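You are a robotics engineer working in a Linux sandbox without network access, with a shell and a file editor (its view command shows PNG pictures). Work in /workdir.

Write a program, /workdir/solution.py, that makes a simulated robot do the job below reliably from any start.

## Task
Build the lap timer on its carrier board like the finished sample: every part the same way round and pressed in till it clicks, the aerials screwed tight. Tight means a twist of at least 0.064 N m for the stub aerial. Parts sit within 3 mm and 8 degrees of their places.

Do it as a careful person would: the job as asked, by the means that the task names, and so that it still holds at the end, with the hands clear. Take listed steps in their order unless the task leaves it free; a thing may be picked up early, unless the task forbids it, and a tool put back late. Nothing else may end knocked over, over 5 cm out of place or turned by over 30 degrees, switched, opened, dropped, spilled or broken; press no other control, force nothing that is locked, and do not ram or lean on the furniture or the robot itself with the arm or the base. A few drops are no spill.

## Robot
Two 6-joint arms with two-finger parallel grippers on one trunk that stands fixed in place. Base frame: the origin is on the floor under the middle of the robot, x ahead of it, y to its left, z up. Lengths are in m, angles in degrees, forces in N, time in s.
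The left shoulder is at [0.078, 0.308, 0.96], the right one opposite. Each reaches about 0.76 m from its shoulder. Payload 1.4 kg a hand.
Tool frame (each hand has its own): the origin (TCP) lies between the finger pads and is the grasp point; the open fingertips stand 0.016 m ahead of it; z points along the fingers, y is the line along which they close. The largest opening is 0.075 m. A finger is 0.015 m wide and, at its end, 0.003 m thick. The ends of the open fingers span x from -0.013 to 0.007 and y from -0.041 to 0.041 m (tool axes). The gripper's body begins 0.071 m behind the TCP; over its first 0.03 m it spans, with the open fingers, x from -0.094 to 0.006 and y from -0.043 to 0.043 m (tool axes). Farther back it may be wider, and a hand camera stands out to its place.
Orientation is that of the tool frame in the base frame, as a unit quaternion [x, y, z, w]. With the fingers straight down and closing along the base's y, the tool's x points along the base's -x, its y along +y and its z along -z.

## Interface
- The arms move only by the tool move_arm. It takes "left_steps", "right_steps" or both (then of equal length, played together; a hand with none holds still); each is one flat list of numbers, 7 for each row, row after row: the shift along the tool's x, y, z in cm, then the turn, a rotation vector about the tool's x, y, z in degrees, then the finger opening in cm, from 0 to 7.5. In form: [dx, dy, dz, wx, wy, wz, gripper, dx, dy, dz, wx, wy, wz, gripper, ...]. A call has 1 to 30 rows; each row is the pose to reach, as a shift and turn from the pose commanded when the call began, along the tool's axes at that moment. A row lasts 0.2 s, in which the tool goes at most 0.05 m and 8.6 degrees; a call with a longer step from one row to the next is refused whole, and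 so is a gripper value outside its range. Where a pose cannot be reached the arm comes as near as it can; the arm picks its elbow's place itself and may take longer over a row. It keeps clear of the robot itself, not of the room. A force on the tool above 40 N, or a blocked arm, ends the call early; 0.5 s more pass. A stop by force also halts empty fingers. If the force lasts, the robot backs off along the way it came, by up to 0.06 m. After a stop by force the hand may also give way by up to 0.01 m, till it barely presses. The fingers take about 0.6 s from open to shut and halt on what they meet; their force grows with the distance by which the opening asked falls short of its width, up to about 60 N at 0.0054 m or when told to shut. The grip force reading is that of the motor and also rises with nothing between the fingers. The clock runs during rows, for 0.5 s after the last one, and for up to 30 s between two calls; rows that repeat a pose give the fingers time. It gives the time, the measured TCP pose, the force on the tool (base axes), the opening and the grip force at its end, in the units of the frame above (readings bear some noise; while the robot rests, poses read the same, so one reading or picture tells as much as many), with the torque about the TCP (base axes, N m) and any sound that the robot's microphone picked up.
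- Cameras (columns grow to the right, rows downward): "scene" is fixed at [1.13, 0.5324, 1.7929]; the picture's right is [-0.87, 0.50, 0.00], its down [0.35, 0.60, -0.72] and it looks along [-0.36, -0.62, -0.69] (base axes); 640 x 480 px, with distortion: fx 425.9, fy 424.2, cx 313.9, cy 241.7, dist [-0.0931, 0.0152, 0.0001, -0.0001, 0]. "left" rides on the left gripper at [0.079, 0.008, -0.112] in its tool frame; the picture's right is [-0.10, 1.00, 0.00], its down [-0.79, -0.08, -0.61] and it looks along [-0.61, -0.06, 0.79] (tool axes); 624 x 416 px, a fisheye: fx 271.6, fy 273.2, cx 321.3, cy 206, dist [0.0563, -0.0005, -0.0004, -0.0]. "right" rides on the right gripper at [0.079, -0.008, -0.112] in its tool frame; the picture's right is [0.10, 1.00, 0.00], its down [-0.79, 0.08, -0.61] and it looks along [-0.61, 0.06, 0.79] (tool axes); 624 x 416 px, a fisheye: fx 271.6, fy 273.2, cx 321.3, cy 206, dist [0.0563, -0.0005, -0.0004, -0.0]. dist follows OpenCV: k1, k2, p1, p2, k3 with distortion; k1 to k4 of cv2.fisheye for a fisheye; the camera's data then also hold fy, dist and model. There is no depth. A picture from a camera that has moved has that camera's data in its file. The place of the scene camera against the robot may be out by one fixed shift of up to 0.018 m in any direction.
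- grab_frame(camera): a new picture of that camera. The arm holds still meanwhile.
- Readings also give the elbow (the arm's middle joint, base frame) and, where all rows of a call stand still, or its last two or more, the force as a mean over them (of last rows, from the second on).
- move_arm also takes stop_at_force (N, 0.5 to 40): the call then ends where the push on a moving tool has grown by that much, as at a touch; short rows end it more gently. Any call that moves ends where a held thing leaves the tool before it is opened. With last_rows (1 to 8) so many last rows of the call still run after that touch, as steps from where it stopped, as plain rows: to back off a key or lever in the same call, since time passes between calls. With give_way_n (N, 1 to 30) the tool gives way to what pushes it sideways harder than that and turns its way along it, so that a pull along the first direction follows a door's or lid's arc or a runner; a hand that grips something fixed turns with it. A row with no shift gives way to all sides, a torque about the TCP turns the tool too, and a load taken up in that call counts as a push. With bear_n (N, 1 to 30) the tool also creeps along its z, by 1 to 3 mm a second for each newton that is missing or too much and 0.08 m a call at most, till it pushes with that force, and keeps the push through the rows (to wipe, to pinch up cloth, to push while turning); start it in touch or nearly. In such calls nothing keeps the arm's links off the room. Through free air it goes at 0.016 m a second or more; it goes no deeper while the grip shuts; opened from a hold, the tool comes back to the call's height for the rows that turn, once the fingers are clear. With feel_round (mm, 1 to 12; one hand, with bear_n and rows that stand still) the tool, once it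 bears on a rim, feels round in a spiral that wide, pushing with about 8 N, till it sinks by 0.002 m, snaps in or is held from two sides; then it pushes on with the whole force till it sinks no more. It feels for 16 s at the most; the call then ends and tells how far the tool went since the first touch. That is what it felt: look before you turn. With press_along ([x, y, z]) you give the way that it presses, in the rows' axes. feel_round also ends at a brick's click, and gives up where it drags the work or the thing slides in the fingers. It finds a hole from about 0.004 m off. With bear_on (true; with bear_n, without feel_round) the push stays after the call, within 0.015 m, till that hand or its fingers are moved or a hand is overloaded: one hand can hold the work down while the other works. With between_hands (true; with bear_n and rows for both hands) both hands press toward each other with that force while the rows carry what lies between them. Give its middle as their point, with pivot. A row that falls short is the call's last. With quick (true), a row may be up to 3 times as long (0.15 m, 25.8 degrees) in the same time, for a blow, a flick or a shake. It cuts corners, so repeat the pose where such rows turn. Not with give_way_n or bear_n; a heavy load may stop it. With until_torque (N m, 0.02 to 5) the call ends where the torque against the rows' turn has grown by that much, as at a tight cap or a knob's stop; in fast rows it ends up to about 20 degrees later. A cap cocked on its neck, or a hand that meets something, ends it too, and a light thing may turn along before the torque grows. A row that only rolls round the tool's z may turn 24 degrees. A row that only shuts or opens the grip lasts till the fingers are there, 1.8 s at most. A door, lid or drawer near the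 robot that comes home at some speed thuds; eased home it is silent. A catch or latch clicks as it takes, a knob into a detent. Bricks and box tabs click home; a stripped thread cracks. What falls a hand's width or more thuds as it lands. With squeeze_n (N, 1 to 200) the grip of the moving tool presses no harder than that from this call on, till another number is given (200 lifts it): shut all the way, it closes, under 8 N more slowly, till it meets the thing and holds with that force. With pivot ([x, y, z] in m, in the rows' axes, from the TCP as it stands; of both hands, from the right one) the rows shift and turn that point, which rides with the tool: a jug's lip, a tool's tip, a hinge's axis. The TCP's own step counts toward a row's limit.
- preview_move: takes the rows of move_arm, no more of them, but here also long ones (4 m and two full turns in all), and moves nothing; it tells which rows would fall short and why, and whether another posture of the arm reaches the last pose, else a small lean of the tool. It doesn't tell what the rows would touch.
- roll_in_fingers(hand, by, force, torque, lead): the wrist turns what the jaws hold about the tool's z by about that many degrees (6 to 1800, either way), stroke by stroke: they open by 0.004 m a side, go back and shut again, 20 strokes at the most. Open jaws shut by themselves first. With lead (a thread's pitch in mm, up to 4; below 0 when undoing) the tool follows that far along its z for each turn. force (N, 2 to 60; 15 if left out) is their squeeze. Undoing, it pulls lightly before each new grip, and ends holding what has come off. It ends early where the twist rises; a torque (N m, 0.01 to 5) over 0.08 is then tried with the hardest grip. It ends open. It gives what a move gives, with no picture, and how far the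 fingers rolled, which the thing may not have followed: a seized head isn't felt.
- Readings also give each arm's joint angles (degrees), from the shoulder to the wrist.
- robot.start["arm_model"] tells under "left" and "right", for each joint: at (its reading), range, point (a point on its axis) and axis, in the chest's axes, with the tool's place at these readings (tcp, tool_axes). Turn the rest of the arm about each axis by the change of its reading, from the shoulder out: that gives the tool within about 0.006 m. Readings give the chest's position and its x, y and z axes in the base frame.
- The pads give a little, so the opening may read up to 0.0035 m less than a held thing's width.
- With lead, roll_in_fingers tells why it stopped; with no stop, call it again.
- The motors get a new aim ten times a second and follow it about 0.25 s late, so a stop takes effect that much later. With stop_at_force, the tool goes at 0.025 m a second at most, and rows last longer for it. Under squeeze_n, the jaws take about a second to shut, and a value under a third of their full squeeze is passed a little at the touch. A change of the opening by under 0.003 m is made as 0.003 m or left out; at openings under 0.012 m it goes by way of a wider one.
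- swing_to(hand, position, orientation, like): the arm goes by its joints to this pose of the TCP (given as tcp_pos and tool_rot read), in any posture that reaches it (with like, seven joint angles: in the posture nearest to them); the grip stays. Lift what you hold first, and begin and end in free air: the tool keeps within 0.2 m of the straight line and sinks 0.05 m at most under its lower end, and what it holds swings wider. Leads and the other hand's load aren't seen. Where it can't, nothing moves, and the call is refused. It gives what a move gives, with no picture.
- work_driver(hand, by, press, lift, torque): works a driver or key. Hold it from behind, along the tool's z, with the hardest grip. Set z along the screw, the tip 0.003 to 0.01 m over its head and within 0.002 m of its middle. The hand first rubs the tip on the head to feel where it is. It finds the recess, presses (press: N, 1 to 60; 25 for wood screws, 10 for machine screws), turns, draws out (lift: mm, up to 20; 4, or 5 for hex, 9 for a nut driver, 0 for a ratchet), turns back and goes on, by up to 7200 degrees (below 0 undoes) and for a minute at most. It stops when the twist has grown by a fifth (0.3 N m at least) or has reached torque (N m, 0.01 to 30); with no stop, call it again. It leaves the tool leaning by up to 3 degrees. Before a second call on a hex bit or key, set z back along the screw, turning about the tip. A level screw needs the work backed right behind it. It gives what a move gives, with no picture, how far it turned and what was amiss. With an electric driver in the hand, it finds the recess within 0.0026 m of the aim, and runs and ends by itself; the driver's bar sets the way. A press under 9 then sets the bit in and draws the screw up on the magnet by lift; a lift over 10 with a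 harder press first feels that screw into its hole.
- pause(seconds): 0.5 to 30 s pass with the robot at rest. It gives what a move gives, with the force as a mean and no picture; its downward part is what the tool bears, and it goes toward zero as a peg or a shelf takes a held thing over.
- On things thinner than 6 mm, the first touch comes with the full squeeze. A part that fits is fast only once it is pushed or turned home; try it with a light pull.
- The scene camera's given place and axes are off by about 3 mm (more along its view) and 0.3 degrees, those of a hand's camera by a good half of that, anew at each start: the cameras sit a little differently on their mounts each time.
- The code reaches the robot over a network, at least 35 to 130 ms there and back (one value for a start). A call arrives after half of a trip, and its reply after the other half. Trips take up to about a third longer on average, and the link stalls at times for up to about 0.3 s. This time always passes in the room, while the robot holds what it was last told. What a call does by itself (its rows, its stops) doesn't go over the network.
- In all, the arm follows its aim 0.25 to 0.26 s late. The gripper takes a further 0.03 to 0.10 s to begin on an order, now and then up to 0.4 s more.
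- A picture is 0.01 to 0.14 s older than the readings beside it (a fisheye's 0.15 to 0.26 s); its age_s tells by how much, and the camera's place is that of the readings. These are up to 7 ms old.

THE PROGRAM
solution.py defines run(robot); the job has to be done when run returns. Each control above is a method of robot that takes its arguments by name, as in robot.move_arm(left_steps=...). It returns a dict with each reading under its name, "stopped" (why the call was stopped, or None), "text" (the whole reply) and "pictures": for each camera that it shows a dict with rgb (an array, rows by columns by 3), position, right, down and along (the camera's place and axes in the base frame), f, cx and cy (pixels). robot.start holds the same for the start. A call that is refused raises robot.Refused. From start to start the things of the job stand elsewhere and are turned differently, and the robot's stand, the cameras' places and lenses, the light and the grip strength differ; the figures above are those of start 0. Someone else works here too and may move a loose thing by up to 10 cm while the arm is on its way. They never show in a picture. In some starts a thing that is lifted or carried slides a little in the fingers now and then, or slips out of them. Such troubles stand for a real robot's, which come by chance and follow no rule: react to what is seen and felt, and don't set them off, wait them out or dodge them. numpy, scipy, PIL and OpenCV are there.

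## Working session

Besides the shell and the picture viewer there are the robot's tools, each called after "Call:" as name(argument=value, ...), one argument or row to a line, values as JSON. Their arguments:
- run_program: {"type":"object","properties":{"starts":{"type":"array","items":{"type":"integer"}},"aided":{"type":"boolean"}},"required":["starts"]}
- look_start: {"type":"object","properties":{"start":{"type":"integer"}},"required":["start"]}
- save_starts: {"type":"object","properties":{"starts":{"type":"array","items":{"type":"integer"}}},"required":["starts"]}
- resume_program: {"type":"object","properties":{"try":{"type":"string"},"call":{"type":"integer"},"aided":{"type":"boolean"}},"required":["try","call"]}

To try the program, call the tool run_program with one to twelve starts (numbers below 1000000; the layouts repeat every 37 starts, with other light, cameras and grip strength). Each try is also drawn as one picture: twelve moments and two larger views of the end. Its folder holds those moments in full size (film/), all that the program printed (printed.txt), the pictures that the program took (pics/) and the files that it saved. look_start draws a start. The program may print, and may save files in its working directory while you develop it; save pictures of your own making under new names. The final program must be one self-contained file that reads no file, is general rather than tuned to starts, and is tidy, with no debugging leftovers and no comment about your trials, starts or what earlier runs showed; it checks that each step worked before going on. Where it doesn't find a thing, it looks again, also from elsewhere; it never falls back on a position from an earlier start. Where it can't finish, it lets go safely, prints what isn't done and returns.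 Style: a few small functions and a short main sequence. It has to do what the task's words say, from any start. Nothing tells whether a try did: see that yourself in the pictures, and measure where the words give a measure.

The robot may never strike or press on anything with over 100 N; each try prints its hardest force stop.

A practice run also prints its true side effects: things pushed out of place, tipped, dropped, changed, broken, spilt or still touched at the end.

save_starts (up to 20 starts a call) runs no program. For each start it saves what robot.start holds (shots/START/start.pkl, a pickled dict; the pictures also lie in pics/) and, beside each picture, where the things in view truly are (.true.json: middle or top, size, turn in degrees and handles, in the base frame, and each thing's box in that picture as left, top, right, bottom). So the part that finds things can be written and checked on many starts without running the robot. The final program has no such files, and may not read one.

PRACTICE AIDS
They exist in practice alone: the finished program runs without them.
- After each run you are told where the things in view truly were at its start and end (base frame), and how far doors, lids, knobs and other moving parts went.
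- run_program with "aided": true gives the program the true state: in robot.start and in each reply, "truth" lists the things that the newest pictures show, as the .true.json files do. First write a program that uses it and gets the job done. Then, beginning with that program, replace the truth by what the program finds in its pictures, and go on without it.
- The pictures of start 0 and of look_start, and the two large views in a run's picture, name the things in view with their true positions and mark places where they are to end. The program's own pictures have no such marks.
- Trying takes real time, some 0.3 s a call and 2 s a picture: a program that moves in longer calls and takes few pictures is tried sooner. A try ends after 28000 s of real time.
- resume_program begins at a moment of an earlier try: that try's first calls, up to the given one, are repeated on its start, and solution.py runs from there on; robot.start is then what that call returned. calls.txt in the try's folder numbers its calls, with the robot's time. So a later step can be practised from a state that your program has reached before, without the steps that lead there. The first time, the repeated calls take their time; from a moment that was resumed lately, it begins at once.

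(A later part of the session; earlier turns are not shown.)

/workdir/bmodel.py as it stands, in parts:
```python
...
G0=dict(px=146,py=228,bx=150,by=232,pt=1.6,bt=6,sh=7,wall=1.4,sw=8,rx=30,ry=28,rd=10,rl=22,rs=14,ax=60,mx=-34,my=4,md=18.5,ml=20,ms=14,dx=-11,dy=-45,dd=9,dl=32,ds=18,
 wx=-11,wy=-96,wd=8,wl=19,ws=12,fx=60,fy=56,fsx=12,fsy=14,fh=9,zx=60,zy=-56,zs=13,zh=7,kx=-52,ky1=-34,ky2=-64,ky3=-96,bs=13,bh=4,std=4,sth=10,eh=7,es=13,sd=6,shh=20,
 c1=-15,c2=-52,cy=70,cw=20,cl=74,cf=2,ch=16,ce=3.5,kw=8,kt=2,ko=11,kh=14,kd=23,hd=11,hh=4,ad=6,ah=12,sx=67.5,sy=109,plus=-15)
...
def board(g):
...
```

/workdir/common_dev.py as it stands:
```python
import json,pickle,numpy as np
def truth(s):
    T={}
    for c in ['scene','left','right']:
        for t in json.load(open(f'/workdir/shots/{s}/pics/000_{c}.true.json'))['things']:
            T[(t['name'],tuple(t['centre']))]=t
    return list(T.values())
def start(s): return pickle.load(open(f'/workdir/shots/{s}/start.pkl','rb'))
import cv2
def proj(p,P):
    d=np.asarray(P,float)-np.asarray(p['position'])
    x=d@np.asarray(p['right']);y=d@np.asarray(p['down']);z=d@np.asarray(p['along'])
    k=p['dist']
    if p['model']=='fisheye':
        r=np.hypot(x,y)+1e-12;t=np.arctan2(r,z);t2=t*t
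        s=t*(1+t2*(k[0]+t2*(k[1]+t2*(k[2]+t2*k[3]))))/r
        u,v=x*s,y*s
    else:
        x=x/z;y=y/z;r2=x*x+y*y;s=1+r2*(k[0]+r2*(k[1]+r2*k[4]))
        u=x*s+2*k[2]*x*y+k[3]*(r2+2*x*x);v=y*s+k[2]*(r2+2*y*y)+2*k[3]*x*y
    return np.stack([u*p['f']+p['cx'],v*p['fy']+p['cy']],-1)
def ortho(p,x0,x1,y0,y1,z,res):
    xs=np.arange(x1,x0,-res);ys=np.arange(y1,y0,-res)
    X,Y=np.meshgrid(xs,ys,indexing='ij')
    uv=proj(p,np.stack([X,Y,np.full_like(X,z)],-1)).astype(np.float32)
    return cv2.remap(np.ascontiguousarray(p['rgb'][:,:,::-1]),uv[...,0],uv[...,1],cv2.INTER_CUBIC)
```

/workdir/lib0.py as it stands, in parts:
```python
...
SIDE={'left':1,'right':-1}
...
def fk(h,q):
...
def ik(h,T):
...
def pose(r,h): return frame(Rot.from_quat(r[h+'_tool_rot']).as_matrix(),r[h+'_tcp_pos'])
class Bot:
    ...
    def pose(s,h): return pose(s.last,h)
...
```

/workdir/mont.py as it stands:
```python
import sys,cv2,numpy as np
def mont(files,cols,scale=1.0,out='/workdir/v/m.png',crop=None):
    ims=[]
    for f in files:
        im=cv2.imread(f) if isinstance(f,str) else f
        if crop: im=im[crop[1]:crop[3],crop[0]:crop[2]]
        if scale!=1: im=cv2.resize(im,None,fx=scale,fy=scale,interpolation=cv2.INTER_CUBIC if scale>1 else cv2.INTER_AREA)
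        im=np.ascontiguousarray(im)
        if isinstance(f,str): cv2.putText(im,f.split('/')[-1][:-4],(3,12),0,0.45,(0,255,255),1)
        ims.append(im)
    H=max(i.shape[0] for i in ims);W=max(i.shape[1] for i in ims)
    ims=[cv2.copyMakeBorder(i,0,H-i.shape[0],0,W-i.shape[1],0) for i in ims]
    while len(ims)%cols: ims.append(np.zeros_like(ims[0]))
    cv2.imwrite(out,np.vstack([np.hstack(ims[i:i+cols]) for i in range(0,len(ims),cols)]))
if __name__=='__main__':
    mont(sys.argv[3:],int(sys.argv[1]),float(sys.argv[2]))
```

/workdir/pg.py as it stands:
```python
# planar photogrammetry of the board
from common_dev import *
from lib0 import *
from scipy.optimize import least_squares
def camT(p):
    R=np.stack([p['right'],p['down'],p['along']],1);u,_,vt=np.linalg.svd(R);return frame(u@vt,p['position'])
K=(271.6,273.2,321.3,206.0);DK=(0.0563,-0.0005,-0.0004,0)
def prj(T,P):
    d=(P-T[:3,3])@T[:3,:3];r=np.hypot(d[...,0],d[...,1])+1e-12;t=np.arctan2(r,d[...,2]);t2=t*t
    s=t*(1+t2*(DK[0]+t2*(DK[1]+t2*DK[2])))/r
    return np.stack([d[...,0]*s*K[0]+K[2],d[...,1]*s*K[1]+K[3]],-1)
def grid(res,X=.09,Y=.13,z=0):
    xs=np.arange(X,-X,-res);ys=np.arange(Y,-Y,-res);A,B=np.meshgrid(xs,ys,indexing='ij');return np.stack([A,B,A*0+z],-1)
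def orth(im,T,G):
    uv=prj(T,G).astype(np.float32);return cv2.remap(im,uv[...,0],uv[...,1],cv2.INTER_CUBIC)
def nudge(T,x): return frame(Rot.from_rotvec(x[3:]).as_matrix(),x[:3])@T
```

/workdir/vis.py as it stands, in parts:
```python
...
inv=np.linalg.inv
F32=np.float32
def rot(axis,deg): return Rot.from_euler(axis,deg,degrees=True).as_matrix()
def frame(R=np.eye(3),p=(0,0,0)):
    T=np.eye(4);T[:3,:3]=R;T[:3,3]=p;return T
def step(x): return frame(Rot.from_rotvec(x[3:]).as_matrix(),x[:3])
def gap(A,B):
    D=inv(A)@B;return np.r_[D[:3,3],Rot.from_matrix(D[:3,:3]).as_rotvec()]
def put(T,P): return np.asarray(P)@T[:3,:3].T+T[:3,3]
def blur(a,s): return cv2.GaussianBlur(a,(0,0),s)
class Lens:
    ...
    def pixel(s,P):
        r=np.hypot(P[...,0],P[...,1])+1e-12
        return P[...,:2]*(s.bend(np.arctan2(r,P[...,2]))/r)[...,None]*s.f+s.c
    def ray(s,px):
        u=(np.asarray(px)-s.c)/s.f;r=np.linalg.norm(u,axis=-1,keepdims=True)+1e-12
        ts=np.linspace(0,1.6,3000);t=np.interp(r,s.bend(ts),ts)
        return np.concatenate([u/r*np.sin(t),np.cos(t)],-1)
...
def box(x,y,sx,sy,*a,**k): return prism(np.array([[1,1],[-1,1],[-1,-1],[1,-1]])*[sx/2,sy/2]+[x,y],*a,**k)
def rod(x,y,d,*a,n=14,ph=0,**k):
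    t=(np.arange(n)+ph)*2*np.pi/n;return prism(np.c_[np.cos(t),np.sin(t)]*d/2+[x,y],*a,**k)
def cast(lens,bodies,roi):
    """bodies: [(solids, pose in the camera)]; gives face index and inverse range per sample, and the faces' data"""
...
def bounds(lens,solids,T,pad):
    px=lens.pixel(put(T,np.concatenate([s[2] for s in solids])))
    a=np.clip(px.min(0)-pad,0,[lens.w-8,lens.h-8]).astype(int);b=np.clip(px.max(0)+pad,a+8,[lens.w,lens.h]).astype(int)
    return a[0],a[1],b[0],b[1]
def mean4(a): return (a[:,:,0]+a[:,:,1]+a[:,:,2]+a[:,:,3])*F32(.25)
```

View /workdir/v/m.png

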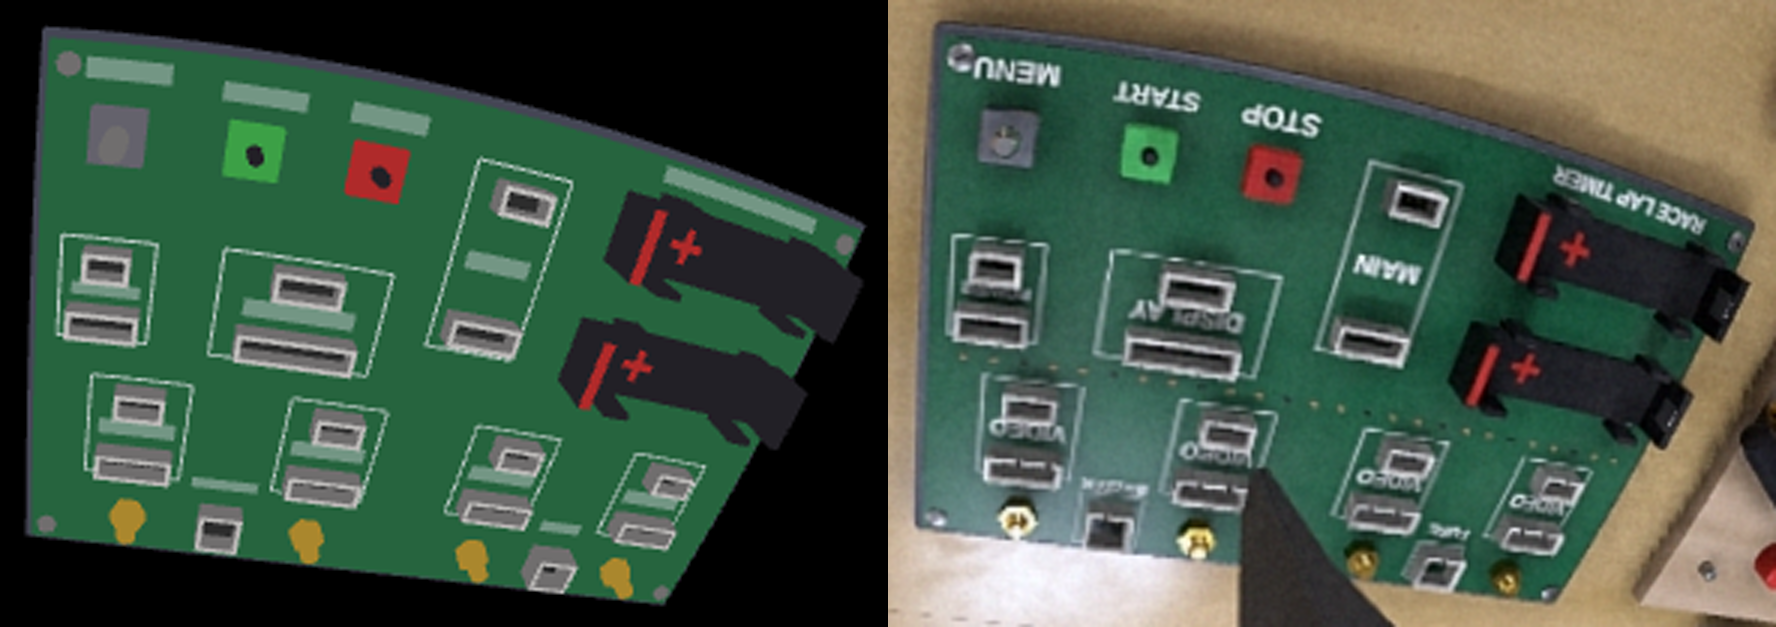

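```bash
cd /workdir; cat >> vis.py <<'E'
def paint(I,face,cols,kind,use,sig,C=None,field=5):
    """The drawing in the colours that suit the picture best: one for each kind of face, shaded smoothly on the large ones."""
    g=kind[face];n=kind.max()+1
    if C is None:
        C=np.zeros((n,3),F32);C[kind]=cols
        m=use&(g.min(2)>0)
        if m.any(): C*=np.clip(I[m].mean(0)/(mean4(C[g])[m].mean(0)+1),.6,1.8).mean()
        m=use&(g.max(2)==0)
        C[0]=np.median(I[m],0) if m.any() else 120
    gi=g[use].ravel();cnt=np.bincount(gi,minlength=n)
    big=[k for k in np.flatnonzero(cnt>12000) if k]+[0]
    cover=[blur(mean4((g==k).astype(F32)),sig) for k in big]
    for it in range(2):
        R=blur(mean4(C[g]),sig);E=I-R
        for m in cover:
            w=m**4*use;s=field*sig
            R+=m[...,None]*blur(E*w[...,None],s)/(blur(w,s)+.01)[...,None]
        if it==0:
            E=np.clip(I-R,-50,50)[use]
            C=C+np.stack([np.bincount(gi,np.repeat(E[:,c],4),n) for c in range(3)],1).astype(F32)/(cnt[:,None]+20).astype(F32)
    return R,C
def kinds(cols,nor,own):
    key=np.c_[own,cols,np.round(nor*1.4)]
    return np.unique(key,axis=0,return_inverse=True)[1].ravel()
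def weigh(E,R):
    e=blur((E*E).sum(2),1.5)
    return 1/(1+e/500)**2
def system(lens,rgb,bodies,roi,sig,C=None,mask=None):
    x0,y0,x1,y1=roi
    face,near,cols,own,nor=cast(lens,bodies,roi);kind=kinds(cols,nor,own)
    use=lens.ok[y0:y1,x0:x1].copy()
    if mask is not None: use&=mask[y0:y1,x0:x1]
    use&=cv2.dilate((own[face]>0).any(2).astype(np.uint8),np.ones((3,3),np.uint8),iterations=int(2+sig))==0
    I=rgb[y0:y1,x0:x1].astype(F32)
    I=blur(I,np.sqrt(sig*sig-.45))
    R,C=paint(I,face,cols,kind,use,sig,C);E=I-R
    close=cv2.dilate(np.where(own[face]==0,near,0).max(2),np.ones((3,3),np.uint8),iterations=int(sig+.6))
    gx,gy=[cv2.Sobel(R,-1,a,1-a,scale=1/8) for a in(1,0)]
    m=use&(close>0)&((gx*gx+gy*gy).sum(2)>9)
    P=lens.rays[:,y0:y1,x0:x1][:,m].mean(2).T/close[m][:,None]
    return dict(P=P,m=m,gx=gx[m],gy=gy[m],E=E,w=weigh(E,R)[m],R=R,I=I,C=C,face=face,kind=kind,cols=cols,use=use)
def motion(lens,T,P):
    Q=put(inv(T),P);u=lens.pixel(put(T,Q))
    return np.stack([(lens.pixel(put(T@step(d),Q))-u)*1e5 for d in np.eye(6)*1e-5],-1)
def align(lens,rgb,solids,T,others=(),prior=None,sigs=(2,2,1.3,1.3,.9,.9,.9),mask=None,pad=8):
    C=None;T0=T
    for sig in sigs:
        roi=bounds(lens,solids,T,pad)
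        s=system(lens,rgb,[(solids,T),*others],roi,sig,C,mask);C=s['C']
        if len(s['P'])<20: return T,None,s
        D=motion(lens,T,s['P']);gx,gy,E,w=s['gx'],s['gy'],s['E'][s['m']],s['w']
        u,v=D[:,0],D[:,1]
        a,b,c=(gx*gx).sum(1)*w,(gx*gy).sum(1)*w,(gy*gy).sum(1)*w
        H=u.T@(a[:,None]*u+b[:,None]*v)+v.T@(b[:,None]*u+c[:,None]*v)
        g=-(u.T@((gx*E).sum(1)*w)+v.T@((gy*E).sum(1)*w))
        k=1/(60*sig)**2;H*=k;g*=k
        W=prior if prior is not None else np.diag([1/.02**2]*3+[1/.1**2]*3)
        x=np.linalg.solve(H+W,g+W@gap(T,T0));T=T@step(x)
    s['roi']=roi;s['x']=x
    return T,H,s
def snap(lens,rgb,solids,T,reach,size,mask,W):
    """Coarse fit: patches of the drawing are sought in the picture."""
    from scipy.optimize import least_squares
    roi=x0,y0,x1,y1=bounds(lens,solids,T,4)
    face,near,cols,own,nor=cast(lens,[(solids,T)],roi);cols[0]=(170,140,90)
    R=blur(mean4(cols[face]),1.2);I=cv2.copyMakeBorder(blur(rgb.astype(F32),1),*[reach]*4,cv2.BORDER_REPLICATE)
    R=R-blur(R,5);I=I-blur(I,5)
    near=near.mean(2);ok=(mask&lens.ok)[y0:y1,x0:x1]
    P=[];U=[]
    for y in range(0,y1-y0-size+1,size//2):
        for x in range(0,x1-x0-size+1,size//2):
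            t=R[y:y+size,x:x+size];cy,cx=y+size//2,x+size//2
            if face[cy,cx].min()==0 or ok[y:y+size,x:x+size].mean()<.85 or t.std()<8: continue
            sc=cv2.matchTemplate(I[y0+y:y0+y+size+2*reach,x0+x:x0+x+size+2*reach],t,cv2.TM_CCOEFF_NORMED)
            _,best,_,at=cv2.minMaxLoc(sc)
            if best>.45:
                px=np.array([x0+cx,y0+cy]);P.append(lens.ray(px)/near[cy,cx]);U.append(px+at-reach)
    if len(P)<5: return T,0
    Q=put(inv(T),np.array(P));U=np.array(U)
    x=np.zeros(6)
    for fs in (reach/4,1.5):
        x=least_squares(lambda x:np.r_[(lens.pixel(put(T@step(x),Q))-U).ravel(),W*x],x,loss='cauchy',f_scale=fs,x_scale=[.01]*3+[.05]*3).x
    T=T@step(x)
    return T,int((np.linalg.norm(lens.pixel(put(T,Q))-U,axis=1)<2.5).sum())
E
sed -i 's/^def socket.*/def socket(x,y,sx,sy,h,w):\n    S=socket0(x,y,sx,sy,h,w)\n    for s in S[:4]:\n        c=s[2].mean(0)*1000;s[3][2:][s[0][2:,:2]@(c[:2]-[x,y])<-.5]=(75,73,73)\n    return S\ndef socket0(x,y,sx,sy,h,w):/' bmodel.py
cat > t2.py <<'E'
from pg import *
from vis import *
from bmodel import *
from mont import mont
L=pickle.load(open('runs/004_start33/log.pkl','rb'))[:38]
lens=Lens(L[0]['pic']);S=board(G0)
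B=frame(np.eye(3),[.444,.002,.768])
M={}
for h in SIDE:
    A=np.stack([l['pic']['rgb'].max(2) for l in L if l['h']==h]);d=(np.percentile(A,85,axis=0)<95).astype(np.uint8);d[:150]=0;d[300:]=1
    M[h]=cv2.dilate(d,np.ones((7,7),np.uint8))==0
out=[];ims=[]
for i,l in enumerate(L):
    p=l['pic'];T0=inv(camT(p))@B;t=time.time();m=M[l['h']]
    T,n1=snap(lens,p['rgb'],S,T0,45,48,m,np.r_[[50]*3,[15]*3]);T,n2=snap(lens,p['rgb'],S,T,10,28,m,np.r_[[100]*3,[20]*3]);t1=time.time()
    T,H,s=align(lens,p['rgb'],S,T,mask=m)
    print(i,n1,n2,round(t1-t,2),round(time.time()-t1,2),(gap(T0,T)*np.r_[[1e3]*3,[57.3]*3]).round(1),(s['x']*np.r_[[1e3]*3,[57.3]*3]).round(2),s['w'].mean().round(2),(np.sqrt(np.diag(inv(H)))*np.r_[[1e3]*3,[57.3]*3]).round(2))
    out.append(T)
pickle.dump((out,M),open('pg33.pkl','wb'))
E
OMP_NUM_THREADS=1 python3 t2.py
```

```text
0 68 191 0.4 0.68 [10.1 -4.   5.   1.4  2.7 -1.8] [-0.03 -0.    0.06 -0.03 -0.01 -0.01] 0.27 [0.04 0.04 0.08 0.05 0.1  0.03]
1 43 133 0.34 0.65 [ 9.7 -8.  -0.7  1.6  2.8 -1.2] [ 0.01  0.   -0.01  0.    0.   -0.01] 0.3 [0.05 0.04 0.08 0.05 0.09 0.04]
2 71 216 0.52 0.89 [ 9.  -7.1  0.2  1.7  2.5 -0.9] [ 0.03  0.01 -0.02 -0.01  0.01 -0.01] 0.26 [0.03 0.03 0.05 0.03 0.06 0.02]
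3 58 190 0.45 0.88 [ 8.5 -4.1  3.8  1.8  2.5 -0.4] [-0.01 -0.01  0.02 -0.02 -0.04 -0.01] 0.22 [0.04 0.03 0.05 0.04 0.07 0.03]
4 34 143 0.41 0.91 [ 8.9 -8.4  0.6  1.9  2.8  0.1] [ 0.   -0.    0.01  0.    0.01  0.  ] 0.26 [0.04 0.03 0.05 0.03 0.07 0.03]
5 42 168 0.48 1.0 [ 8.6 -8.4 -1.1  1.7  2.5 -0.4] [-0.03  0.01  0.02  0.03 -0.06  0.01] 0.29 [0.05 0.03 0.05 0.04 0.06 0.03]
6 42 126 0.35 0.55 [ 9.7 -4.5 -1.6  1.3  2.5 -0.7] [-0.04 -0.    0.04 -0.02 -0.03 -0.01] 0.3 [0.08 0.05 0.07 0.05 0.07 0.05]
7 34 184 0.5 1.1 [10.  -2.6 -1.1  1.5  2.3  0.2] [ 0.02  0.01 -0.01  0.   -0.01 -0.  ] 0.25 [0.05 0.03 0.04 0.03 0.05 0.03]
8 73 199 0.46 0.72 [ 8.9 -3.6  1.6  1.3  3.2 -0.4] [-0.03 -0.02  0.05  0.   -0.03  0.01] 0.23 [0.04 0.04 0.06 0.05 0.07 0.03]
9 68 186 0.41 0.67 [ 6.  -1.1  1.6  1.4  4.3 -0.5] [-0.    0.01  0.01  0.01  0.01  0.  ] 0.17 [0.03 0.05 0.07 0.05 0.07 0.03]
10 68 179 0.41 0.64 [ 8.6 -5.3 -1.1  0.8  3.2 -1.4] [ 0.   -0.01  0.04 -0.   -0.03 -0.01] 0.23 [0.03 0.04 0.07 0.05 0.09 0.03]
11 36 111 0.27 0.5 [ 8.4 -1.2 -0.5  1.   3.3 -1.1] [ 0.01 -0.03  0.05  0.   -0.04 -0.01] 0.24 [0.06 0.07 0.13 0.11 0.11 0.04]
12 31 108 0.26 0.48 [ 7.1  1.3  3.9  1.8  3.4 -0.7] [ 0.01 -0.01  0.02 -0.01 -0.01  0.  ] 0.26 [0.06 0.08 0.09 0.06 0.07 0.04]
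13 33 102 0.28 0.7 [ 4.9  1.1  0.   1.6  3.4 -0.9] [ 0.02 -0.03  0.07 -0.01 -0.04  0.  ] 0.26 [0.07 0.06 0.13 0.1  0.1  0.04]
14 50 150 0.31 0.59 [ 7.9 -2.2  2.5  1.2  3.4 -1.2] [ 0.02 -0.02  0.04 -0.01 -0.03 -0.01] 0.23 [0.04 0.05 0.1  0.07 0.1  0.03]
15 73 216 0.48 0.95 [ 8.7 -4.3  5.5  2.1  2.9 -1.5] [ 0.01  0.02 -0.01 -0.01 -0.02 -0.  ] 0.22 [0.03 0.03 0.06 0.05 0.09 0.03]
16 54 172 0.38 0.65 [ 7.2 -4.3  6.2  2.7  3.8 -1.6] [-0.    0.    0.06  0.03 -0.07  0.02] 0.2 [0.03 0.04 0.1  0.07 0.09 0.03]
17 65 183 0.41 0.66 [ 7.9 -3.8  2.2  2.1  2.3 -1.3] [ 0.02  0.01 -0.05 -0.07 -0.15 -0.01] 0.21 [0.05 0.03 0.1  0.1  0.14 0.04]
18 61 173 0.34 0.51 [ 6.8 -0.5  2.5  1.5  2.5 -1.1] [-0.01  0.01  0.03 -0.02 -0.   -0.01] 0.28 [0.05 0.05 0.1  0.07 0.11 0.03]
19 55 150 0.35 0.63 [10.8 -9.1 -2.2  1.2 -0.   1.7] [ 0.   -0.   -0.01  0.02  0.02  0.  ] 0.34 [0.04 0.05 0.08 0.05 0.09 0.03]
20 42 124 0.33 0.64 [12.4 -6.2 -0.   0.1 -0.6  2.1] [ 0.01 -0.01 -0.01 -0.    0.   -0.01] 0.38 [0.05 0.04 0.07 0.05 0.08 0.03]
21 81 225 0.52 0.9 [12.5 -7.8  0.4 -0.3 -0.7  2.2] [ 0.01  0.01 -0.02 -0.01  0.02 -0.01] 0.34 [0.03 0.03 0.04 0.03 0.06 0.02]
22 42 167 0.42 0.73 [ 14.3 -11.9   1.5  -0.2  -0.7   2.2] [ 0.   -0.01  0.02  0.03 -0.04  0.02] 0.32 [0.04 0.04 0.06 0.04 0.07 0.03]
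23 34 186 0.45 1.2 [ 11.4 -11.7   2.8  -1.1  -0.8   2.3] [-0.   -0.01  0.    0.01 -0.02  0.01] 0.31 [0.03 0.03 0.04 0.03 0.05 0.02]
24 53 186 0.51 0.94 [11.2 -7.8  2.6 -1.4 -0.9  1.9] [-0.03 -0.    0.03 -0.01 -0.02 -0.02] 0.33 [0.05 0.03 0.05 0.03 0.05 0.03]
25 26 97 0.32 0.6 [16.7 -7.8  2.3 -0.7 -0.2  2.2] [-0.06 -0.    0.01  0.02 -0.01 -0.  ] 0.28 [0.08 0.05 0.07 0.05 0.06 0.04]
26 15 186 0.5 1.13 [ 14.3 -12.5   3.4  -1.4  -0.6   2. ] [ 0.05 -0.01 -0.04  0.02  0.01 -0.  ] 0.33 [0.03 0.02 0.03 0.02 0.04 0.02]
27 52 126 0.41 0.8 [ 10.4 -11.7   2.    0.1   0.3   2.1] [-0.01  0.02  0.02  0.02  0.    0.  ] 0.38 [0.04 0.04 0.05 0.05 0.07 0.03]
28 57 154 0.39 0.75 [  4.  -12.3   1.1   0.3   0.8   1.4] [ 0.01  0.02  0.02  0.03 -0.    0.  ] 0.3 [0.03 0.05 0.07 0.05 0.07 0.02]
29 63 161 0.38 0.74 [ 6.9 -7.6  2.4  0.8 -0.4  1.8] [-0.    0.02  0.06  0.01 -0.09  0.02] 0.33 [0.03 0.05 0.07 0.05 0.09 0.03]
30 30 75 0.24 0.53 [ 8.8 -8.   1.1  1.   0.2  1.6] [0.   0.02 0.01 0.04 0.03 0.  ] 0.33 [0.06 0.08 0.14 0.1  0.13 0.05]
31 27 72 0.25 0.43 [  6.5 -12.5  -1.4   0.8   0.2   1.6] [ 0.04  0.06  0.07  0.03 -0.02  0.01] 0.33 [0.08 0.12 0.13 0.07 0.11 0.05]
32 31 88 0.26 0.65 [ 4.8 -9.5 -0.7  0.7 -0.3  1.3] [ 0.02  0.04  0.05  0.03 -0.03 -0.  ] 0.33 [0.07 0.06 0.11 0.08 0.08 0.04]
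33 42 89 0.28 0.6 [ 8.2 -9.3 -1.6  1.1  0.9  1.6] [0.01 0.01 0.03 0.01 0.01 0.01] 0.33 [0.05 0.07 0.1  0.07 0.11 0.04]
34 63 204 0.45 0.89 [15.4 -5.5 -1.4  0.6 -0.2  2.2] [ 0.    0.    0.02  0.01 -0.01 -0.  ] 0.31 [0.03 0.03 0.07 0.04 0.1  0.02]
35 52 148 0.35 0.7 [14.6 -3.4 -2.1  0.8  1.2  2.5] [ 0.03 -0.02  0.01  0.04  0.04  0.02] 0.26 [0.04 0.03 0.11 0.07 0.09 0.03]
36 55 158 0.37 0.72 [15.6 -2.3 -2.9  0.4 -0.6  2.2] [ 0.01  0.   -0.    0.03 -0.07 -0.  ] 0.3 [0.04 0.03 0.08 0.08 0.11 0.03]
37 51 137 0.29 0.53 [14.4 -8.9 -2.   0.7 -0.5  2. ] [ 0.01  0.   -0.02  0.01  0.   -0.  ] 0.37 [0.05 0.07 0.12 0.06 0.11 0.03]
```

```bash
cd /workdir; cat > ba.py <<'E'
from vis import *
def view_terms(lens,rgb,fn,g,keys,T,others,mask,sig=.9,h=.25):
    S=fn(g);roi=bounds(lens,S,T,8);C=None
    for _ in range(4): s=system(lens,rgb,[(S,T),*others],roi,sig,C,mask);C=s['C']
    m=s['m'];D=motion(lens,T,s['P'])
    Jp=-(s['gx'][:,:,None]*D[:,None,0]+s['gy'][:,:,None]*D[:,None,1]).reshape(-1,6)
    col=C[s['kind']].copy();face0=s['face']
    x0,y0,x1,y1=roi
    def img(gg):
        f=cast(lens,[(fn(gg),T),*others],roi)[0];return f
    J=[]
    for k in keys:
        a=img({**g,k:g[k]+h});b=img({**g,k:g[k]-h})
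        ch=a!=b;d=np.zeros(a.shape+(3,),F32);d[ch]=col[a[ch]]-col[b[ch]]
        J.append(blur(mean4(d),sig)[m].ravel()/(2*h))
    J=np.c_[Jp,np.array(J).T].astype(float);w=np.repeat(s['w'],3);E=s['E'][m].ravel()
    return J.T@(J*w[:,None])/54**2,J.T@(E*w)/54**2,s['w'].mean()
def refine(fn,g,keys,views,iters=3,damp=1.,pool=None,h=.25):
    """views: dicts with lens,rgb,T,others,mask,(prior,T0)"""
    g=dict(g)
    for it in range(iters):
        A=np.eye(len(keys))*damp;b=np.zeros(len(keys));st=[];ws=[]
        for v in views:
            H,r,w=view_terms(v['lens'],v['rgb'],fn,g,keys,v['T'],v.get('others',()),v.get('mask'),h=h);ws.append(w)
            W=v.get('prior',np.diag([1/.02**2]*3+[1/.1**2]*3));rp=r[:6]+(W@gap(v['T'],v['T0']) if 'T0' in v else 0)
            Hi=inv(H[:6,:6]+W);X=H[6:,:6]@Hi
            A+=H[6:,6:]-X@H[:6,6:];b+=r[6:]-X@rp;st.append((Hi,H[:6,6:],rp))
        d=np.clip(np.linalg.solve(A,b)*1.3,-1,1)
        for k,x in zip(keys,d): g[k]=round(float(g[k]+x),2)
        for v,(Hi,B,rp) in zip(views,st): v['T']=v['T']@step(Hi@(rp-B@d))
        print(it,'w',np.mean(ws).round(3),'step',np.abs(d).max().round(2),np.abs(d).mean().round(3),flush=True)
    print({k:g[k] for k in keys})
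    return g
E
cat > t3.py <<'E'
from pg import *
from ba import *
from bmodel import *
import sys
L=pickle.load(open('runs/004_start33/log.pkl','rb'))[:38]
lens=Lens(L[0]['pic']);Ts,M=pickle.load(open('pg33.pkl','rb'))
o=int(sys.argv[1])
V=[dict(lens=lens,rgb=l['pic']['rgb'],T=T,mask=M[l['h']]) for l,T in zip(L,Ts)][o::2]
g=refine(board,G0,[k for k in G0 if k!='ry'],V,iters=5)
pickle.dump(g,open(f'g{o}.pkl','wb'))
E
export OMP_NUM_THREADS=1; time (python3 t3.py 0 > o0.txt & python3 t3.py 1 > o1.txt; wait); cat o0.txt o1.txt
```

```text
0 w 0.287 step 0.94 0.241
1 w 0.33 step 0.7 0.177
2 w 0.359 step 0.62 0.127
3 w 0.376 step 0.5 0.095
4 w 0.387 step 0.46 0.078
{'px': 146.41, 'py': 227.58, 'bx': 151.9, 'by': 233.47, 'pt': 2.33, 'bt': 5.86, 'sh': 7.08, 'wall': 1.6, 'sw': 8.39, 'rx': 31.14, 'rd': 10.38, 'rl': 22.51, 'rs': 15.21, 'ax': 60.09, 'mx': -33.1, 'my': 4.22, 'md': 19.66, 'ml': 20.31, 'ms': 14.24, 'dx': -10.31, 'dy': -45.58, 'dd': 9.33, 'dl': 30.75, 'ds': 18.28, 'wx': -10.34, 'wy': -96.42, 'wd': 8.31, 'wl': 19.28, 'ws': 13.15, 'fx': 60.32, 'fy': 55.83, 'fsx': 12.93, 'fsy': 15.41, 'fh': 6.98, 'zx': 60.19, 'zy': -56.01, 'zs': 14.08, 'zh': 7.12, 'kx': -51.69, 'ky1': -33.18, 'ky2': -63.23, 'ky3': -96.41, 'bs': 12.23, 'bh': 4.89, 'std': 3.91, 'sth': 8.84, 'eh': 6.8, 'es': 13.24, 'sd': 6.31, 'shh': 17.41, 'c1': -14.53, 'c2': -51.65, 'cy': 70.39, 'cw': 19.66, 'cl': 74.6, 'cf': 1.8, 'ch': 14.37, 'ce': 3.35, 'kw': 7.96, 'kt': 2.87, 'ko': 11.34, 'kh': 11.16, 'kd': 24.57, 'hd': 11.45, 'hh': 6.05, 'ad': 5.66, 'ah': 11.14, 'sx': 68.59, 'sy': 109.32, 'plus': -15.36}
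0 w 0.287 step 0.98 0.223
1 w 0.324 step 0.84 0.185
2 w 0.353 step 0.7 0.145
3 w 0.374 step 0.64 0.104
4 w 0.386 step 0.67 0.08
{'px': 145.93, 'py': 227.49, 'bx': 151.95, 'by': 233.87, 'pt': 2.55, 'bt': 5.33, 'sh': 7.03, 'wall': 1.57, 'sw': 8.32, 'rx': 31.28, 'rd': 10.4, 'rl': 22.51, 'rs': 15.16, 'ax': 60.25, 'mx': -32.97, 'my': 4.23, 'md': 19.62, 'ml': 20.34, 'ms': 14.1, 'dx': -10.19, 'dy': -45.62, 'dd': 9.35, 'dl': 30.73, 'ds': 18.31, 'wx': -10.2, 'wy': -96.52, 'wd': 8.3, 'wl': 19.36, 'ws': 13.15, 'fx': 60.35, 'fy': 55.93, 'fsx': 13.13, 'fsy': 15.17, 'fh': 7.17, 'zx': 60.36, 'zy': -56.03, 'zs': 13.95, 'zh': 7.09, 'kx': -51.6, 'ky1': -33.18, 'ky2': -63.17, 'ky3': -96.08, 'bs': 12.19, 'bh': 4.93, 'std': 3.96, 'sth': 8.73, 'eh': 7.0, 'es': 13.2, 'sd': 6.27, 'shh': 16.9, 'c1': -14.4, 'c2': -51.54, 'cy': 70.42, 'cw': 19.68, 'cl': 74.67, 'cf': 1.86, 'ch': 14.33, 'ce': 3.44, 'kw': 7.84, 'kt': 2.8, 'ko': 11.33, 'kh': 11.11, 'kd': 24.69, 'hd': 11.38, 'hh': 6.08, 'ad': 5.72, 'ah': 11.16, 'sx': 68.33, 'sy': 109.12, 'plus': -15.35}
real	8m22.730s
user	16m21.175s
sys	0m11.711s
```

```bash
cd /workdir; cat > bmodel.py <<'E'
from vis import *
PCB=(38,100,62);BASE=(68,70,84);RIM=(190,188,186);WALL=(112,110,110);INNER=(75,73,73);HOLE=(45,45,45);SILK=(190,205,200);BLK=(34,32,38);RED=(175,42,42);GRN=(60,160,70);GOLD=(170,135,45);GREY=(100,98,108);TEXT=(115,150,132)
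def socket(x,y,sx,sy,z=0,h=6.8,w=1.5):
    S=[box(x+s*(sx-w)/2,y,w,sy,z,z+h,WALL,RIM) for s in(1,-1)]+[box(x,y+s*(sy-w)/2,sx-2*w,w,z,z+h,WALL,RIM) for s in(1,-1)]
    for N,d,V,C in S: C[2:][N[2:,:2]@(V.mean(0)[:2]*1000-[x,y])<-.5]=INNER
    return S+[box(x,y,sx-w,sy-w,z,z+.3,HOLE)]
def outline(x,y,sx,sy,w=.6):
    return [box(x+s*sx/2,y,w,sy,0,.05,SILK) for s in(1,-1)]+[box(x,y+s*sy/2,sx,w,0,.05,SILK) for s in(1,-1)]
def bay(x,y,sx,sy,d,l,s): return socket(x+d,y,8.05,l+3.6)+socket(x-d,y,8.05,s+3.6)+outline(x,y,sx+3,sy+3)+[box(x,y,4.5,min(sy-3,29),0,.05,TEXT)]
def board():
    S=[box(0,0,140.6,219.6,-2,0,PCB),box(0,0,146.3,225.6,-7.7,-2,BASE)]
    for y in(-81,-27,27,81): S+=bay(30,y,28,24,10,18,11)+[rod(58,y,11,0,5.9,GOLD,n=6,ph=.5),rod(58,y,5.5,0,10.8,GOLD,n=10)]
    S+=bay(-32,4,48,22,19,16,10)+bay(-10,-44,26,40,9,26,14)+bay(-10,-93,24,20,8,15,9)
    S+=socket(58,54,12.6,14.6)+socket(58,-54,13.6,13.6)
    for y,c in((-32,RED),(-61,GRN)): S+=[box(-50,y,11.8,11.8,0,4.8,c),rod(-50,y,3.9,0,8.5,BLK,n=8)]
    S+=[box(-50,-93,12.8,12.8,0,6.7,GREY),rod(-50,-93,6,0,16,WALL,n=10)]
    for x in(-14,-50):
        S+=[box(x,68,19,72,0,1.8,BLK),box(x,33.6,19,3.2,0,13.8,BLK,RED),box(x,102.4,19,3.2,0,13.8,BLK)]
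        S+=[box(x+a*10.9,68+b*23.7,2.7,7.6,0,10.8,BLK) for a in(1,-1) for b in(1,-1)]
        S+=[box(x,53.2,2.3,9.6,0,1.9,RED),box(x,53.2,9.6,2.3,0,1.9,RED)]
    S+=[rod(a*66,b*105.5,6,0,1.5,WALL,n=8) for a in(1,-1) for b in(1,-1)]
    for x,y,sx,sy in [(45,54,4,15),(45,-54,3.5,19),(-62,-32,5,18),(-62,-61,4.5,19),(-64,-91,5,19),(-66,67,4.5,52)]: S.append(box(x,y,sx,sy,0,.05,TEXT))
    return S
E
cat > t2b.py <<'E'
from pg import *
from vis import *
from bmodel import *
L=pickle.load(open('runs/004_start33/log.pkl','rb'))[:38]
lens=Lens(L[0]['pic']);Ts,M=pickle.load(open('pg33.pkl','rb'));S=board()
out=[]
for l,T in zip(L,Ts):
    T=T.copy();T[:3,3]*=27/28
    T,H,s=align(lens,l['pic']['rgb'],S,T,mask=M[l['h']],sigs=(1.3,.9,.9,.9,.9,.9));out.append(T)
pickle.dump((out,M),open('pg33b.pkl','wb'))
E
OMP_NUM_THREADS=1 python3 t2b.py
cat > t4.py <<'E'
from pg import *
from vis import gap,step
L=pickle.load(open('runs/004_start33/log.pkl','rb'))[:38]
Ts,M=pickle.load(open('pg33b.pkl','rb'))
def mount(h):
    s=SIDE[h];Ms=[inv(pose(l['read'],h))@camT(l['pic']) for l in L if l['h']==h]
    return frame(Rot.from_matrix([m[:3,:3] for m in Ms]).mean().as_matrix(),np.mean([m[:3,3] for m in Ms],0))
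MT={h:mount(h) for h in SIDE};print(MT)
Q=[ik(l['h'],camT(l['pic'])@inv(MT[l['h']]))[0] for l in L]
def lever(h,q):
    T=fk(h,q);a=np.radians(q);az=-SIDE[h]*a[0];e=np.array([np.cos(az),np.sin(az),0])
    com=(T[:3,3]+T[:3,:3]@[-.044,0,-.14]-[.06,.3*SIDE[h],0])@e-.02
    r3=.264*np.sin(a[1]);r4=r3+.2522*np.sin(a[1]+a[2]-.2402)
    return np.array([0,com+r4*.8+r3*1.2,(com-r3)+(r4-r3)*.8,com-r4,0,0])
U=np.r_[[1e3]*3,[57.3]*3]
def res(x,mode):
    B=frame(rot('z',x[3]),x[:3]*1e-3+[.444,.002,.768]);R=[]
    for l,T,q in zip(L,Ts,Q):
        h=l['h'];y=x[4:22] if h=='left' else x[22:40]
        C=fk(h,q+y[:6]+y[12:18]*lever(h,q)*mode)@MT[h]@step(y[6:12]/U)
        tool=B@inv(T)@inv(MT[h]@step(y[6:12]/U))
        R.append(gap(C@inv(MT[h]@step(y[6:12]/U)),tool)*U)
    return np.array(R)
for mode in (0,1):
    pr=np.r_[[0]*4,np.tile(np.r_[[.2]*6,[.5]*3,[3]*3,[.1]*6],2)]
    r=least_squares(lambda x:np.r_[(res(x,mode)*[1,1,1,4,4,4]).ravel(),x*pr],np.zeros(40))
    print(mode,r.x[:4],'\n',r.x[4:].reshape(-1,6).round(2));R=res(r.x,mode);print(R.std(0))
x=r.x;B=frame(rot('z',x[3]),x[:3]*1e-3+[.444,.002,.768])
for i,(l,T,q) in enumerate(zip(L,Ts,Q)):
    h=l['h'];y=x[4:22] if h=='left' else x[22:40]
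    tool=B@inv(T)@inv(MT[h]@step(y[6:12]/U));qt=ik(h,tool)[0]
    print(i,q.round(0),(qt-q).round(1),np.sign(q-Q[i-1]).astype(int),R[i].round(1))
E
python3 t4.py
```

```text
{'left': array([[-0.097 , -0.7872, -0.6091,  0.0789],
       [ 0.9953, -0.077 , -0.059 ,  0.0073],
       [-0.0005, -0.6119,  0.7909, -0.1121],
       [ 0.    ,  0.    ,  0.    ,  1.    ]]), 'right': array([[ 0.0976, -0.7867, -0.6095,  0.0788],
       [ 0.9952,  0.0771,  0.0599, -0.0076],
       [-0.0001, -0.6125,  0.7905, -0.1124],
       [ 0.    ,  0.    ,  0.    ,  1.    ]])}
0 [10.212  -0.2724  1.0456  0.5136] 
 [[-0.86  0.33  0.56 -0.84 -0.66 -2.35]
 [ 0.25 -0.76 -1.62 -0.13  0.18  0.12]
 [-0.    0.   -0.    0.    0.    0.  ]
 [ 1.37  0.21  0.32 -1.98  3.05 -0.38]
 [ 1.93 -0.35  0.45 -0.02  0.04 -0.11]
 [ 0.    0.    0.    0.    0.    0.  ]]
[0.7991 0.8093 0.7148 0.2367 0.1798 0.1785]
1 [ 9.7522 -0.4868  1.2024  0.4987] 
 [[-0.8   0.16 -0.39 -0.7  -0.64 -2.28]
 [ 0.3  -1.78 -0.23 -0.16  0.17  0.11]
 [-0.   -0.08  2.25  7.85  0.    0.  ]
 [ 1.41 -0.41 -0.08 -1.88  3.06 -0.32]
 [ 1.93 -1.43  1.81 -0.05  0.05 -0.11]
 [ 0.    0.27  1.27  7.12  0.    0.  ]]
[0.7347 0.6689 0.6975 0.2218 0.15   0.1637]
0 [26. 70. 37. 83. 86. 26.] [ 1.5 -0.3  0.7 -2.3  3.  -0.3] [-1  1 -1  1 -1 -1] [-0.1  0.9 -0.2 -0.2 -0.1 -0. ]
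1 [37. 62. 51. 68. 89. 37.] [ 1.5  0.7 -0.9 -0.8  3.1 -0.2] [ 1 -1  1 -1  1  1] [-0.2  0.5 -0.1  0.3  0.3  0. ]
2 [36. 63. 46. 63. 96. 35.] [ 1.5 -0.1  0.3 -1.5  3.2 -0.3] [-1  1 -1 -1  1 -1] [ 0.5  0.5 -0.6  0.1  0.  -0.1]
3 [29. 55. 63. 45. 99. 27.] [ 1.3 -0.1  0.5 -1.7  2.8 -0.4] [-1 -1  1 -1  1 -1] [-0.2  0.2 -0.3 -0.2  0.1 -0. ]
4 [ 39.  60.  54.  41. 108.  35.] [ 1.5 -0.1  0.7 -1.8  3.2 -0.5] [ 1  1 -1 -1  1  1] [ 0.   0.3  0.2  0.  -0.2 -0.2]
5 [ 44.  58.  57.  50. 103.  42.] [ 1.3  0.6 -0.6 -1.   3.2 -0.4] [ 1 -1  1  1 -1  1] [-0.5 -0.6  1.9  0.4  0.2 -0.1]
6 [ 37.  38.  94.  32. 102.  35.] [ 1.3  0.   0.2 -1.6  2.8 -0.6] [-1 -1  1 -1 -1 -1] [-0.6  0.1  0.6 -0.1  0.2 -0.1]
7 [ 37.  41.  92.  18. 110.  32.] [ 1.2 -0.4  1.  -1.9  3.  -0.5] [ 1  1 -1 -1  1 -1] [-0.2 -1.8 -0.1  0.  -0.1 -0. ]
8 [ 33.  48.  75.  38.  86. -11.] [ 1.5 -0.   0.3 -1.6  3.1 -0.4] [-1  1 -1  1 -1 -1] [-0.9  0.5 -0.1 -0.  -0.1 -0.2]
9 [ 36.  71.  32.  71.  83. -43.] [ 1.3 -0.9  2.2 -2.8  3.4 -0.2] [ 1  1 -1  1 -1 -1] [ 1.5 -0.8 -0.4  0.4  0.1  0.2]
10 [ 43.  65.  45.  71.  89. -37.] [ 1.5  0.   0.4 -1.8  3.1 -0.4] [ 1 -1  1 -1  1  1] [ 0.   0.6  0.6 -0.1  0.1 -0.1]
11 [ 36.  48.  76.  56.  90. -54.] [ 1.4  0.2  0.1 -1.7  2.9 -0.2] [-1 -1  1 -1  1 -1] [-0.4 -0.3  0.9 -0.2 -0.1  0.2]
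12 [ 29.  57.  58.  60.  81. -61.] [ 1.5 -0.4  1.  -2.2  3.2 -0.2] [-1  1 -1  1 -1 -1] [-0.1  0.3 -0.7  0.2  0.1  0.1]
13 [ 35.  53.  68.  60.  90. -95.] [ 1.4 -0.   0.3 -1.7  3.2 -0.1] [ 1 -1  1 -1  1 -1] [ 0.5  0.5  0.1 -0.1  0.1  0.2]
14 [ 32.  67.  36.  78.  90. -28.] [ 1.5 -0.6  1.5 -2.6  2.9 -0.2] [-1  1 -1  1  1  1] [-0.7  1.3  0.3 -0.1 -0.3 -0. ]
15 [25. 58. 57. 65. 90. 69.] [ 1.5 -0.3  0.8 -2.   3.  -0.3] [-1 -1  1 -1  1  1] [ 0.7 -0.2 -0.5 -0.   0.  -0. ]
16 [ 24.  53.  68.  60.  90. 103.] [ 1.6 -0.4  0.9 -2.2  3.2 -0.3] [-1 -1  1 -1 -1  1] [ 1.  -0.7 -0.6 -0.2 -0.1 -0.1]
17 [ 24.  38.  97.  43.  80. 104.] [ 1.4 -0.2  0.4 -1.8  3.1 -0.2] [-1 -1  1 -1 -1  1] [-0.1  0.  -0.3  0.  -0.1  0.1]
18 [27. 53. 55. 72. 90. 27.] [ 1.3 -0.5  1.1 -2.3  3.  -0.2] [ 1  1 -1  1  1 -1] [ 0.  -0.7 -0.2 -0.1 -0.1  0.2]
19 [25. 69. 39. 82. 86. 25.] [-1.  -0.1  0.8 -1.2 -0.7 -2.3] [-1  1 -1  1 -1 -1] [-1.4  0.7 -0.5  0.2 -0.3 -0.2]
20 [37. 61. 53. 67. 90. 37.] [-0.9  0.5 -0.2 -0.1 -0.7 -2.4] [ 1 -1  1 -1  1  1] [-0.6  0.5  0.1 -0.1  0.2  0. ]
21 [36. 62. 48. 62. 95. 35.] [-0.7  0.1  0.5 -0.5 -0.6 -2.3] [-1  1 -1 -1  1 -1] [ 0.4 -0.6 -0.2 -0.1 -0.   0.1]
22 [29. 54. 64. 44. 99. 27.] [-0.8  0.1  0.6 -0.5 -0.8 -2.3] [-1 -1  1 -1  1 -1] [-0.2 -0.9 -0.4  0.2  0.   0.1]
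23 [ 39.  59.  56.  40. 108.  35.] [-0.8  0.2  0.5 -0.3 -0.6 -2.6] [ 1  1 -1 -1  1  1] [ 0.4  0.1  0.6 -0.1  0.1  0.3]
24 [ 44.  58.  57.  50. 104.  42.] [-0.8  0.7 -0.3  0.2 -0.3 -2.3] [ 1 -1  1  1 -1  1] [-0.2  0.8  1.7 -0.5  0.1  0.1]
25 [ 37.  37.  95.  32. 102.  35.] [-0.7  0.2  0.5 -0.4 -0.5 -2.3] [-1 -1  1 -1 -1 -1] [ 0.2 -0.6  0.  -0.1 -0.   0.2]
26 [ 37.  40.  93.  18. 110.  32.] [-0.9 -0.   0.8 -0.6 -0.6 -2.6] [ 1  1 -1 -1  1 -1] [-1.   0.9  0.2  0.  -0.2  0.1]
27 [ 33.  48.  76.  37.  86. -11.] [-0.7 -0.1  1.  -0.9 -0.6 -2.3] [-1  1 -1  1 -1 -1] [-0.6 -0.7 -0.  -0.1 -0.3  0.2]
28 [ 36.  70.  32.  70.  83. -43.] [-0.9 -0.7  2.2 -1.5 -0.2 -1.9] [ 1  1 -1  1 -1 -1] [ 1.7  0.5 -0.4 -0.4  0.2 -0.4]
29 [ 43.  63.  47.  70.  90. -38.] [-0.7 -0.2  1.5 -1.4 -0.5 -2.1] [ 1 -1  1 -1  1  1] [ 0.3 -0.5  1.5 -0.1 -0.  -0.1]
30 [ 36.  48.  77.  56.  90. -54.] [-0.7  0.5  0.1 -0.5 -0.6 -2. ] [-1 -1  1 -1  1 -1] [-1.1 -0.   1.2  0.1  0.1 -0.2]
31 [ 29.  56.  59.  60.  81. -61.] [-0.9  0.   0.4 -0.2 -0.6 -2.1] [-1  1 -1  1 -1 -1] [ 0.2 -0.2 -1.7  0.1  0.  -0.3]
32 [ 34.  52.  69.  59.  90. -96.] [-0.9  0.4  0.  -0.1 -0.6 -2.1] [ 1 -1  1 -1  1 -1] [ 0.7 -0.6  0.1  0.3 -0.  -0.3]
33 [ 32.  65.  39.  76.  90. -29.] [-0.6 -0.5  1.4 -1.3 -0.7 -2. ] [-1  1 -1  1 -1  1] [-1.4 -1.  -0.9 -0.2 -0.4 -0.1]
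34 [24. 58. 59. 65. 90. 69.] [-0.7  0.1  0.4 -0.5 -0.8 -2.4] [-1 -1  1 -1  1  1] [ 1.3 -0.4 -0.3 -0.   0.2  0.2]
35 [ 23.  52.  69.  60.  90. 103.] [-0.6 -0.7  1.9 -1.9 -0.7 -2.3] [-1 -1  1 -1  1  1] [ 1.2  0.9 -0.3  0.6  0.1  0.2]
36 [ 23.  38.  97.  43.  80. 103.] [-0.7  0.2  0.1 -0.1 -0.6 -2.3] [ 1 -1  1 -1 -1  1] [ 0.3  0.4 -0.5 -0.3 -0.1  0. ]
37 [27. 53. 55. 72. 90. 27.] [-0.9 -0.1  1.  -0.9 -0.9 -2.4] [ 1  1 -1  1  1 -1] [ 0.1  0.6  0.1  0.2  0.1 -0. ]
```

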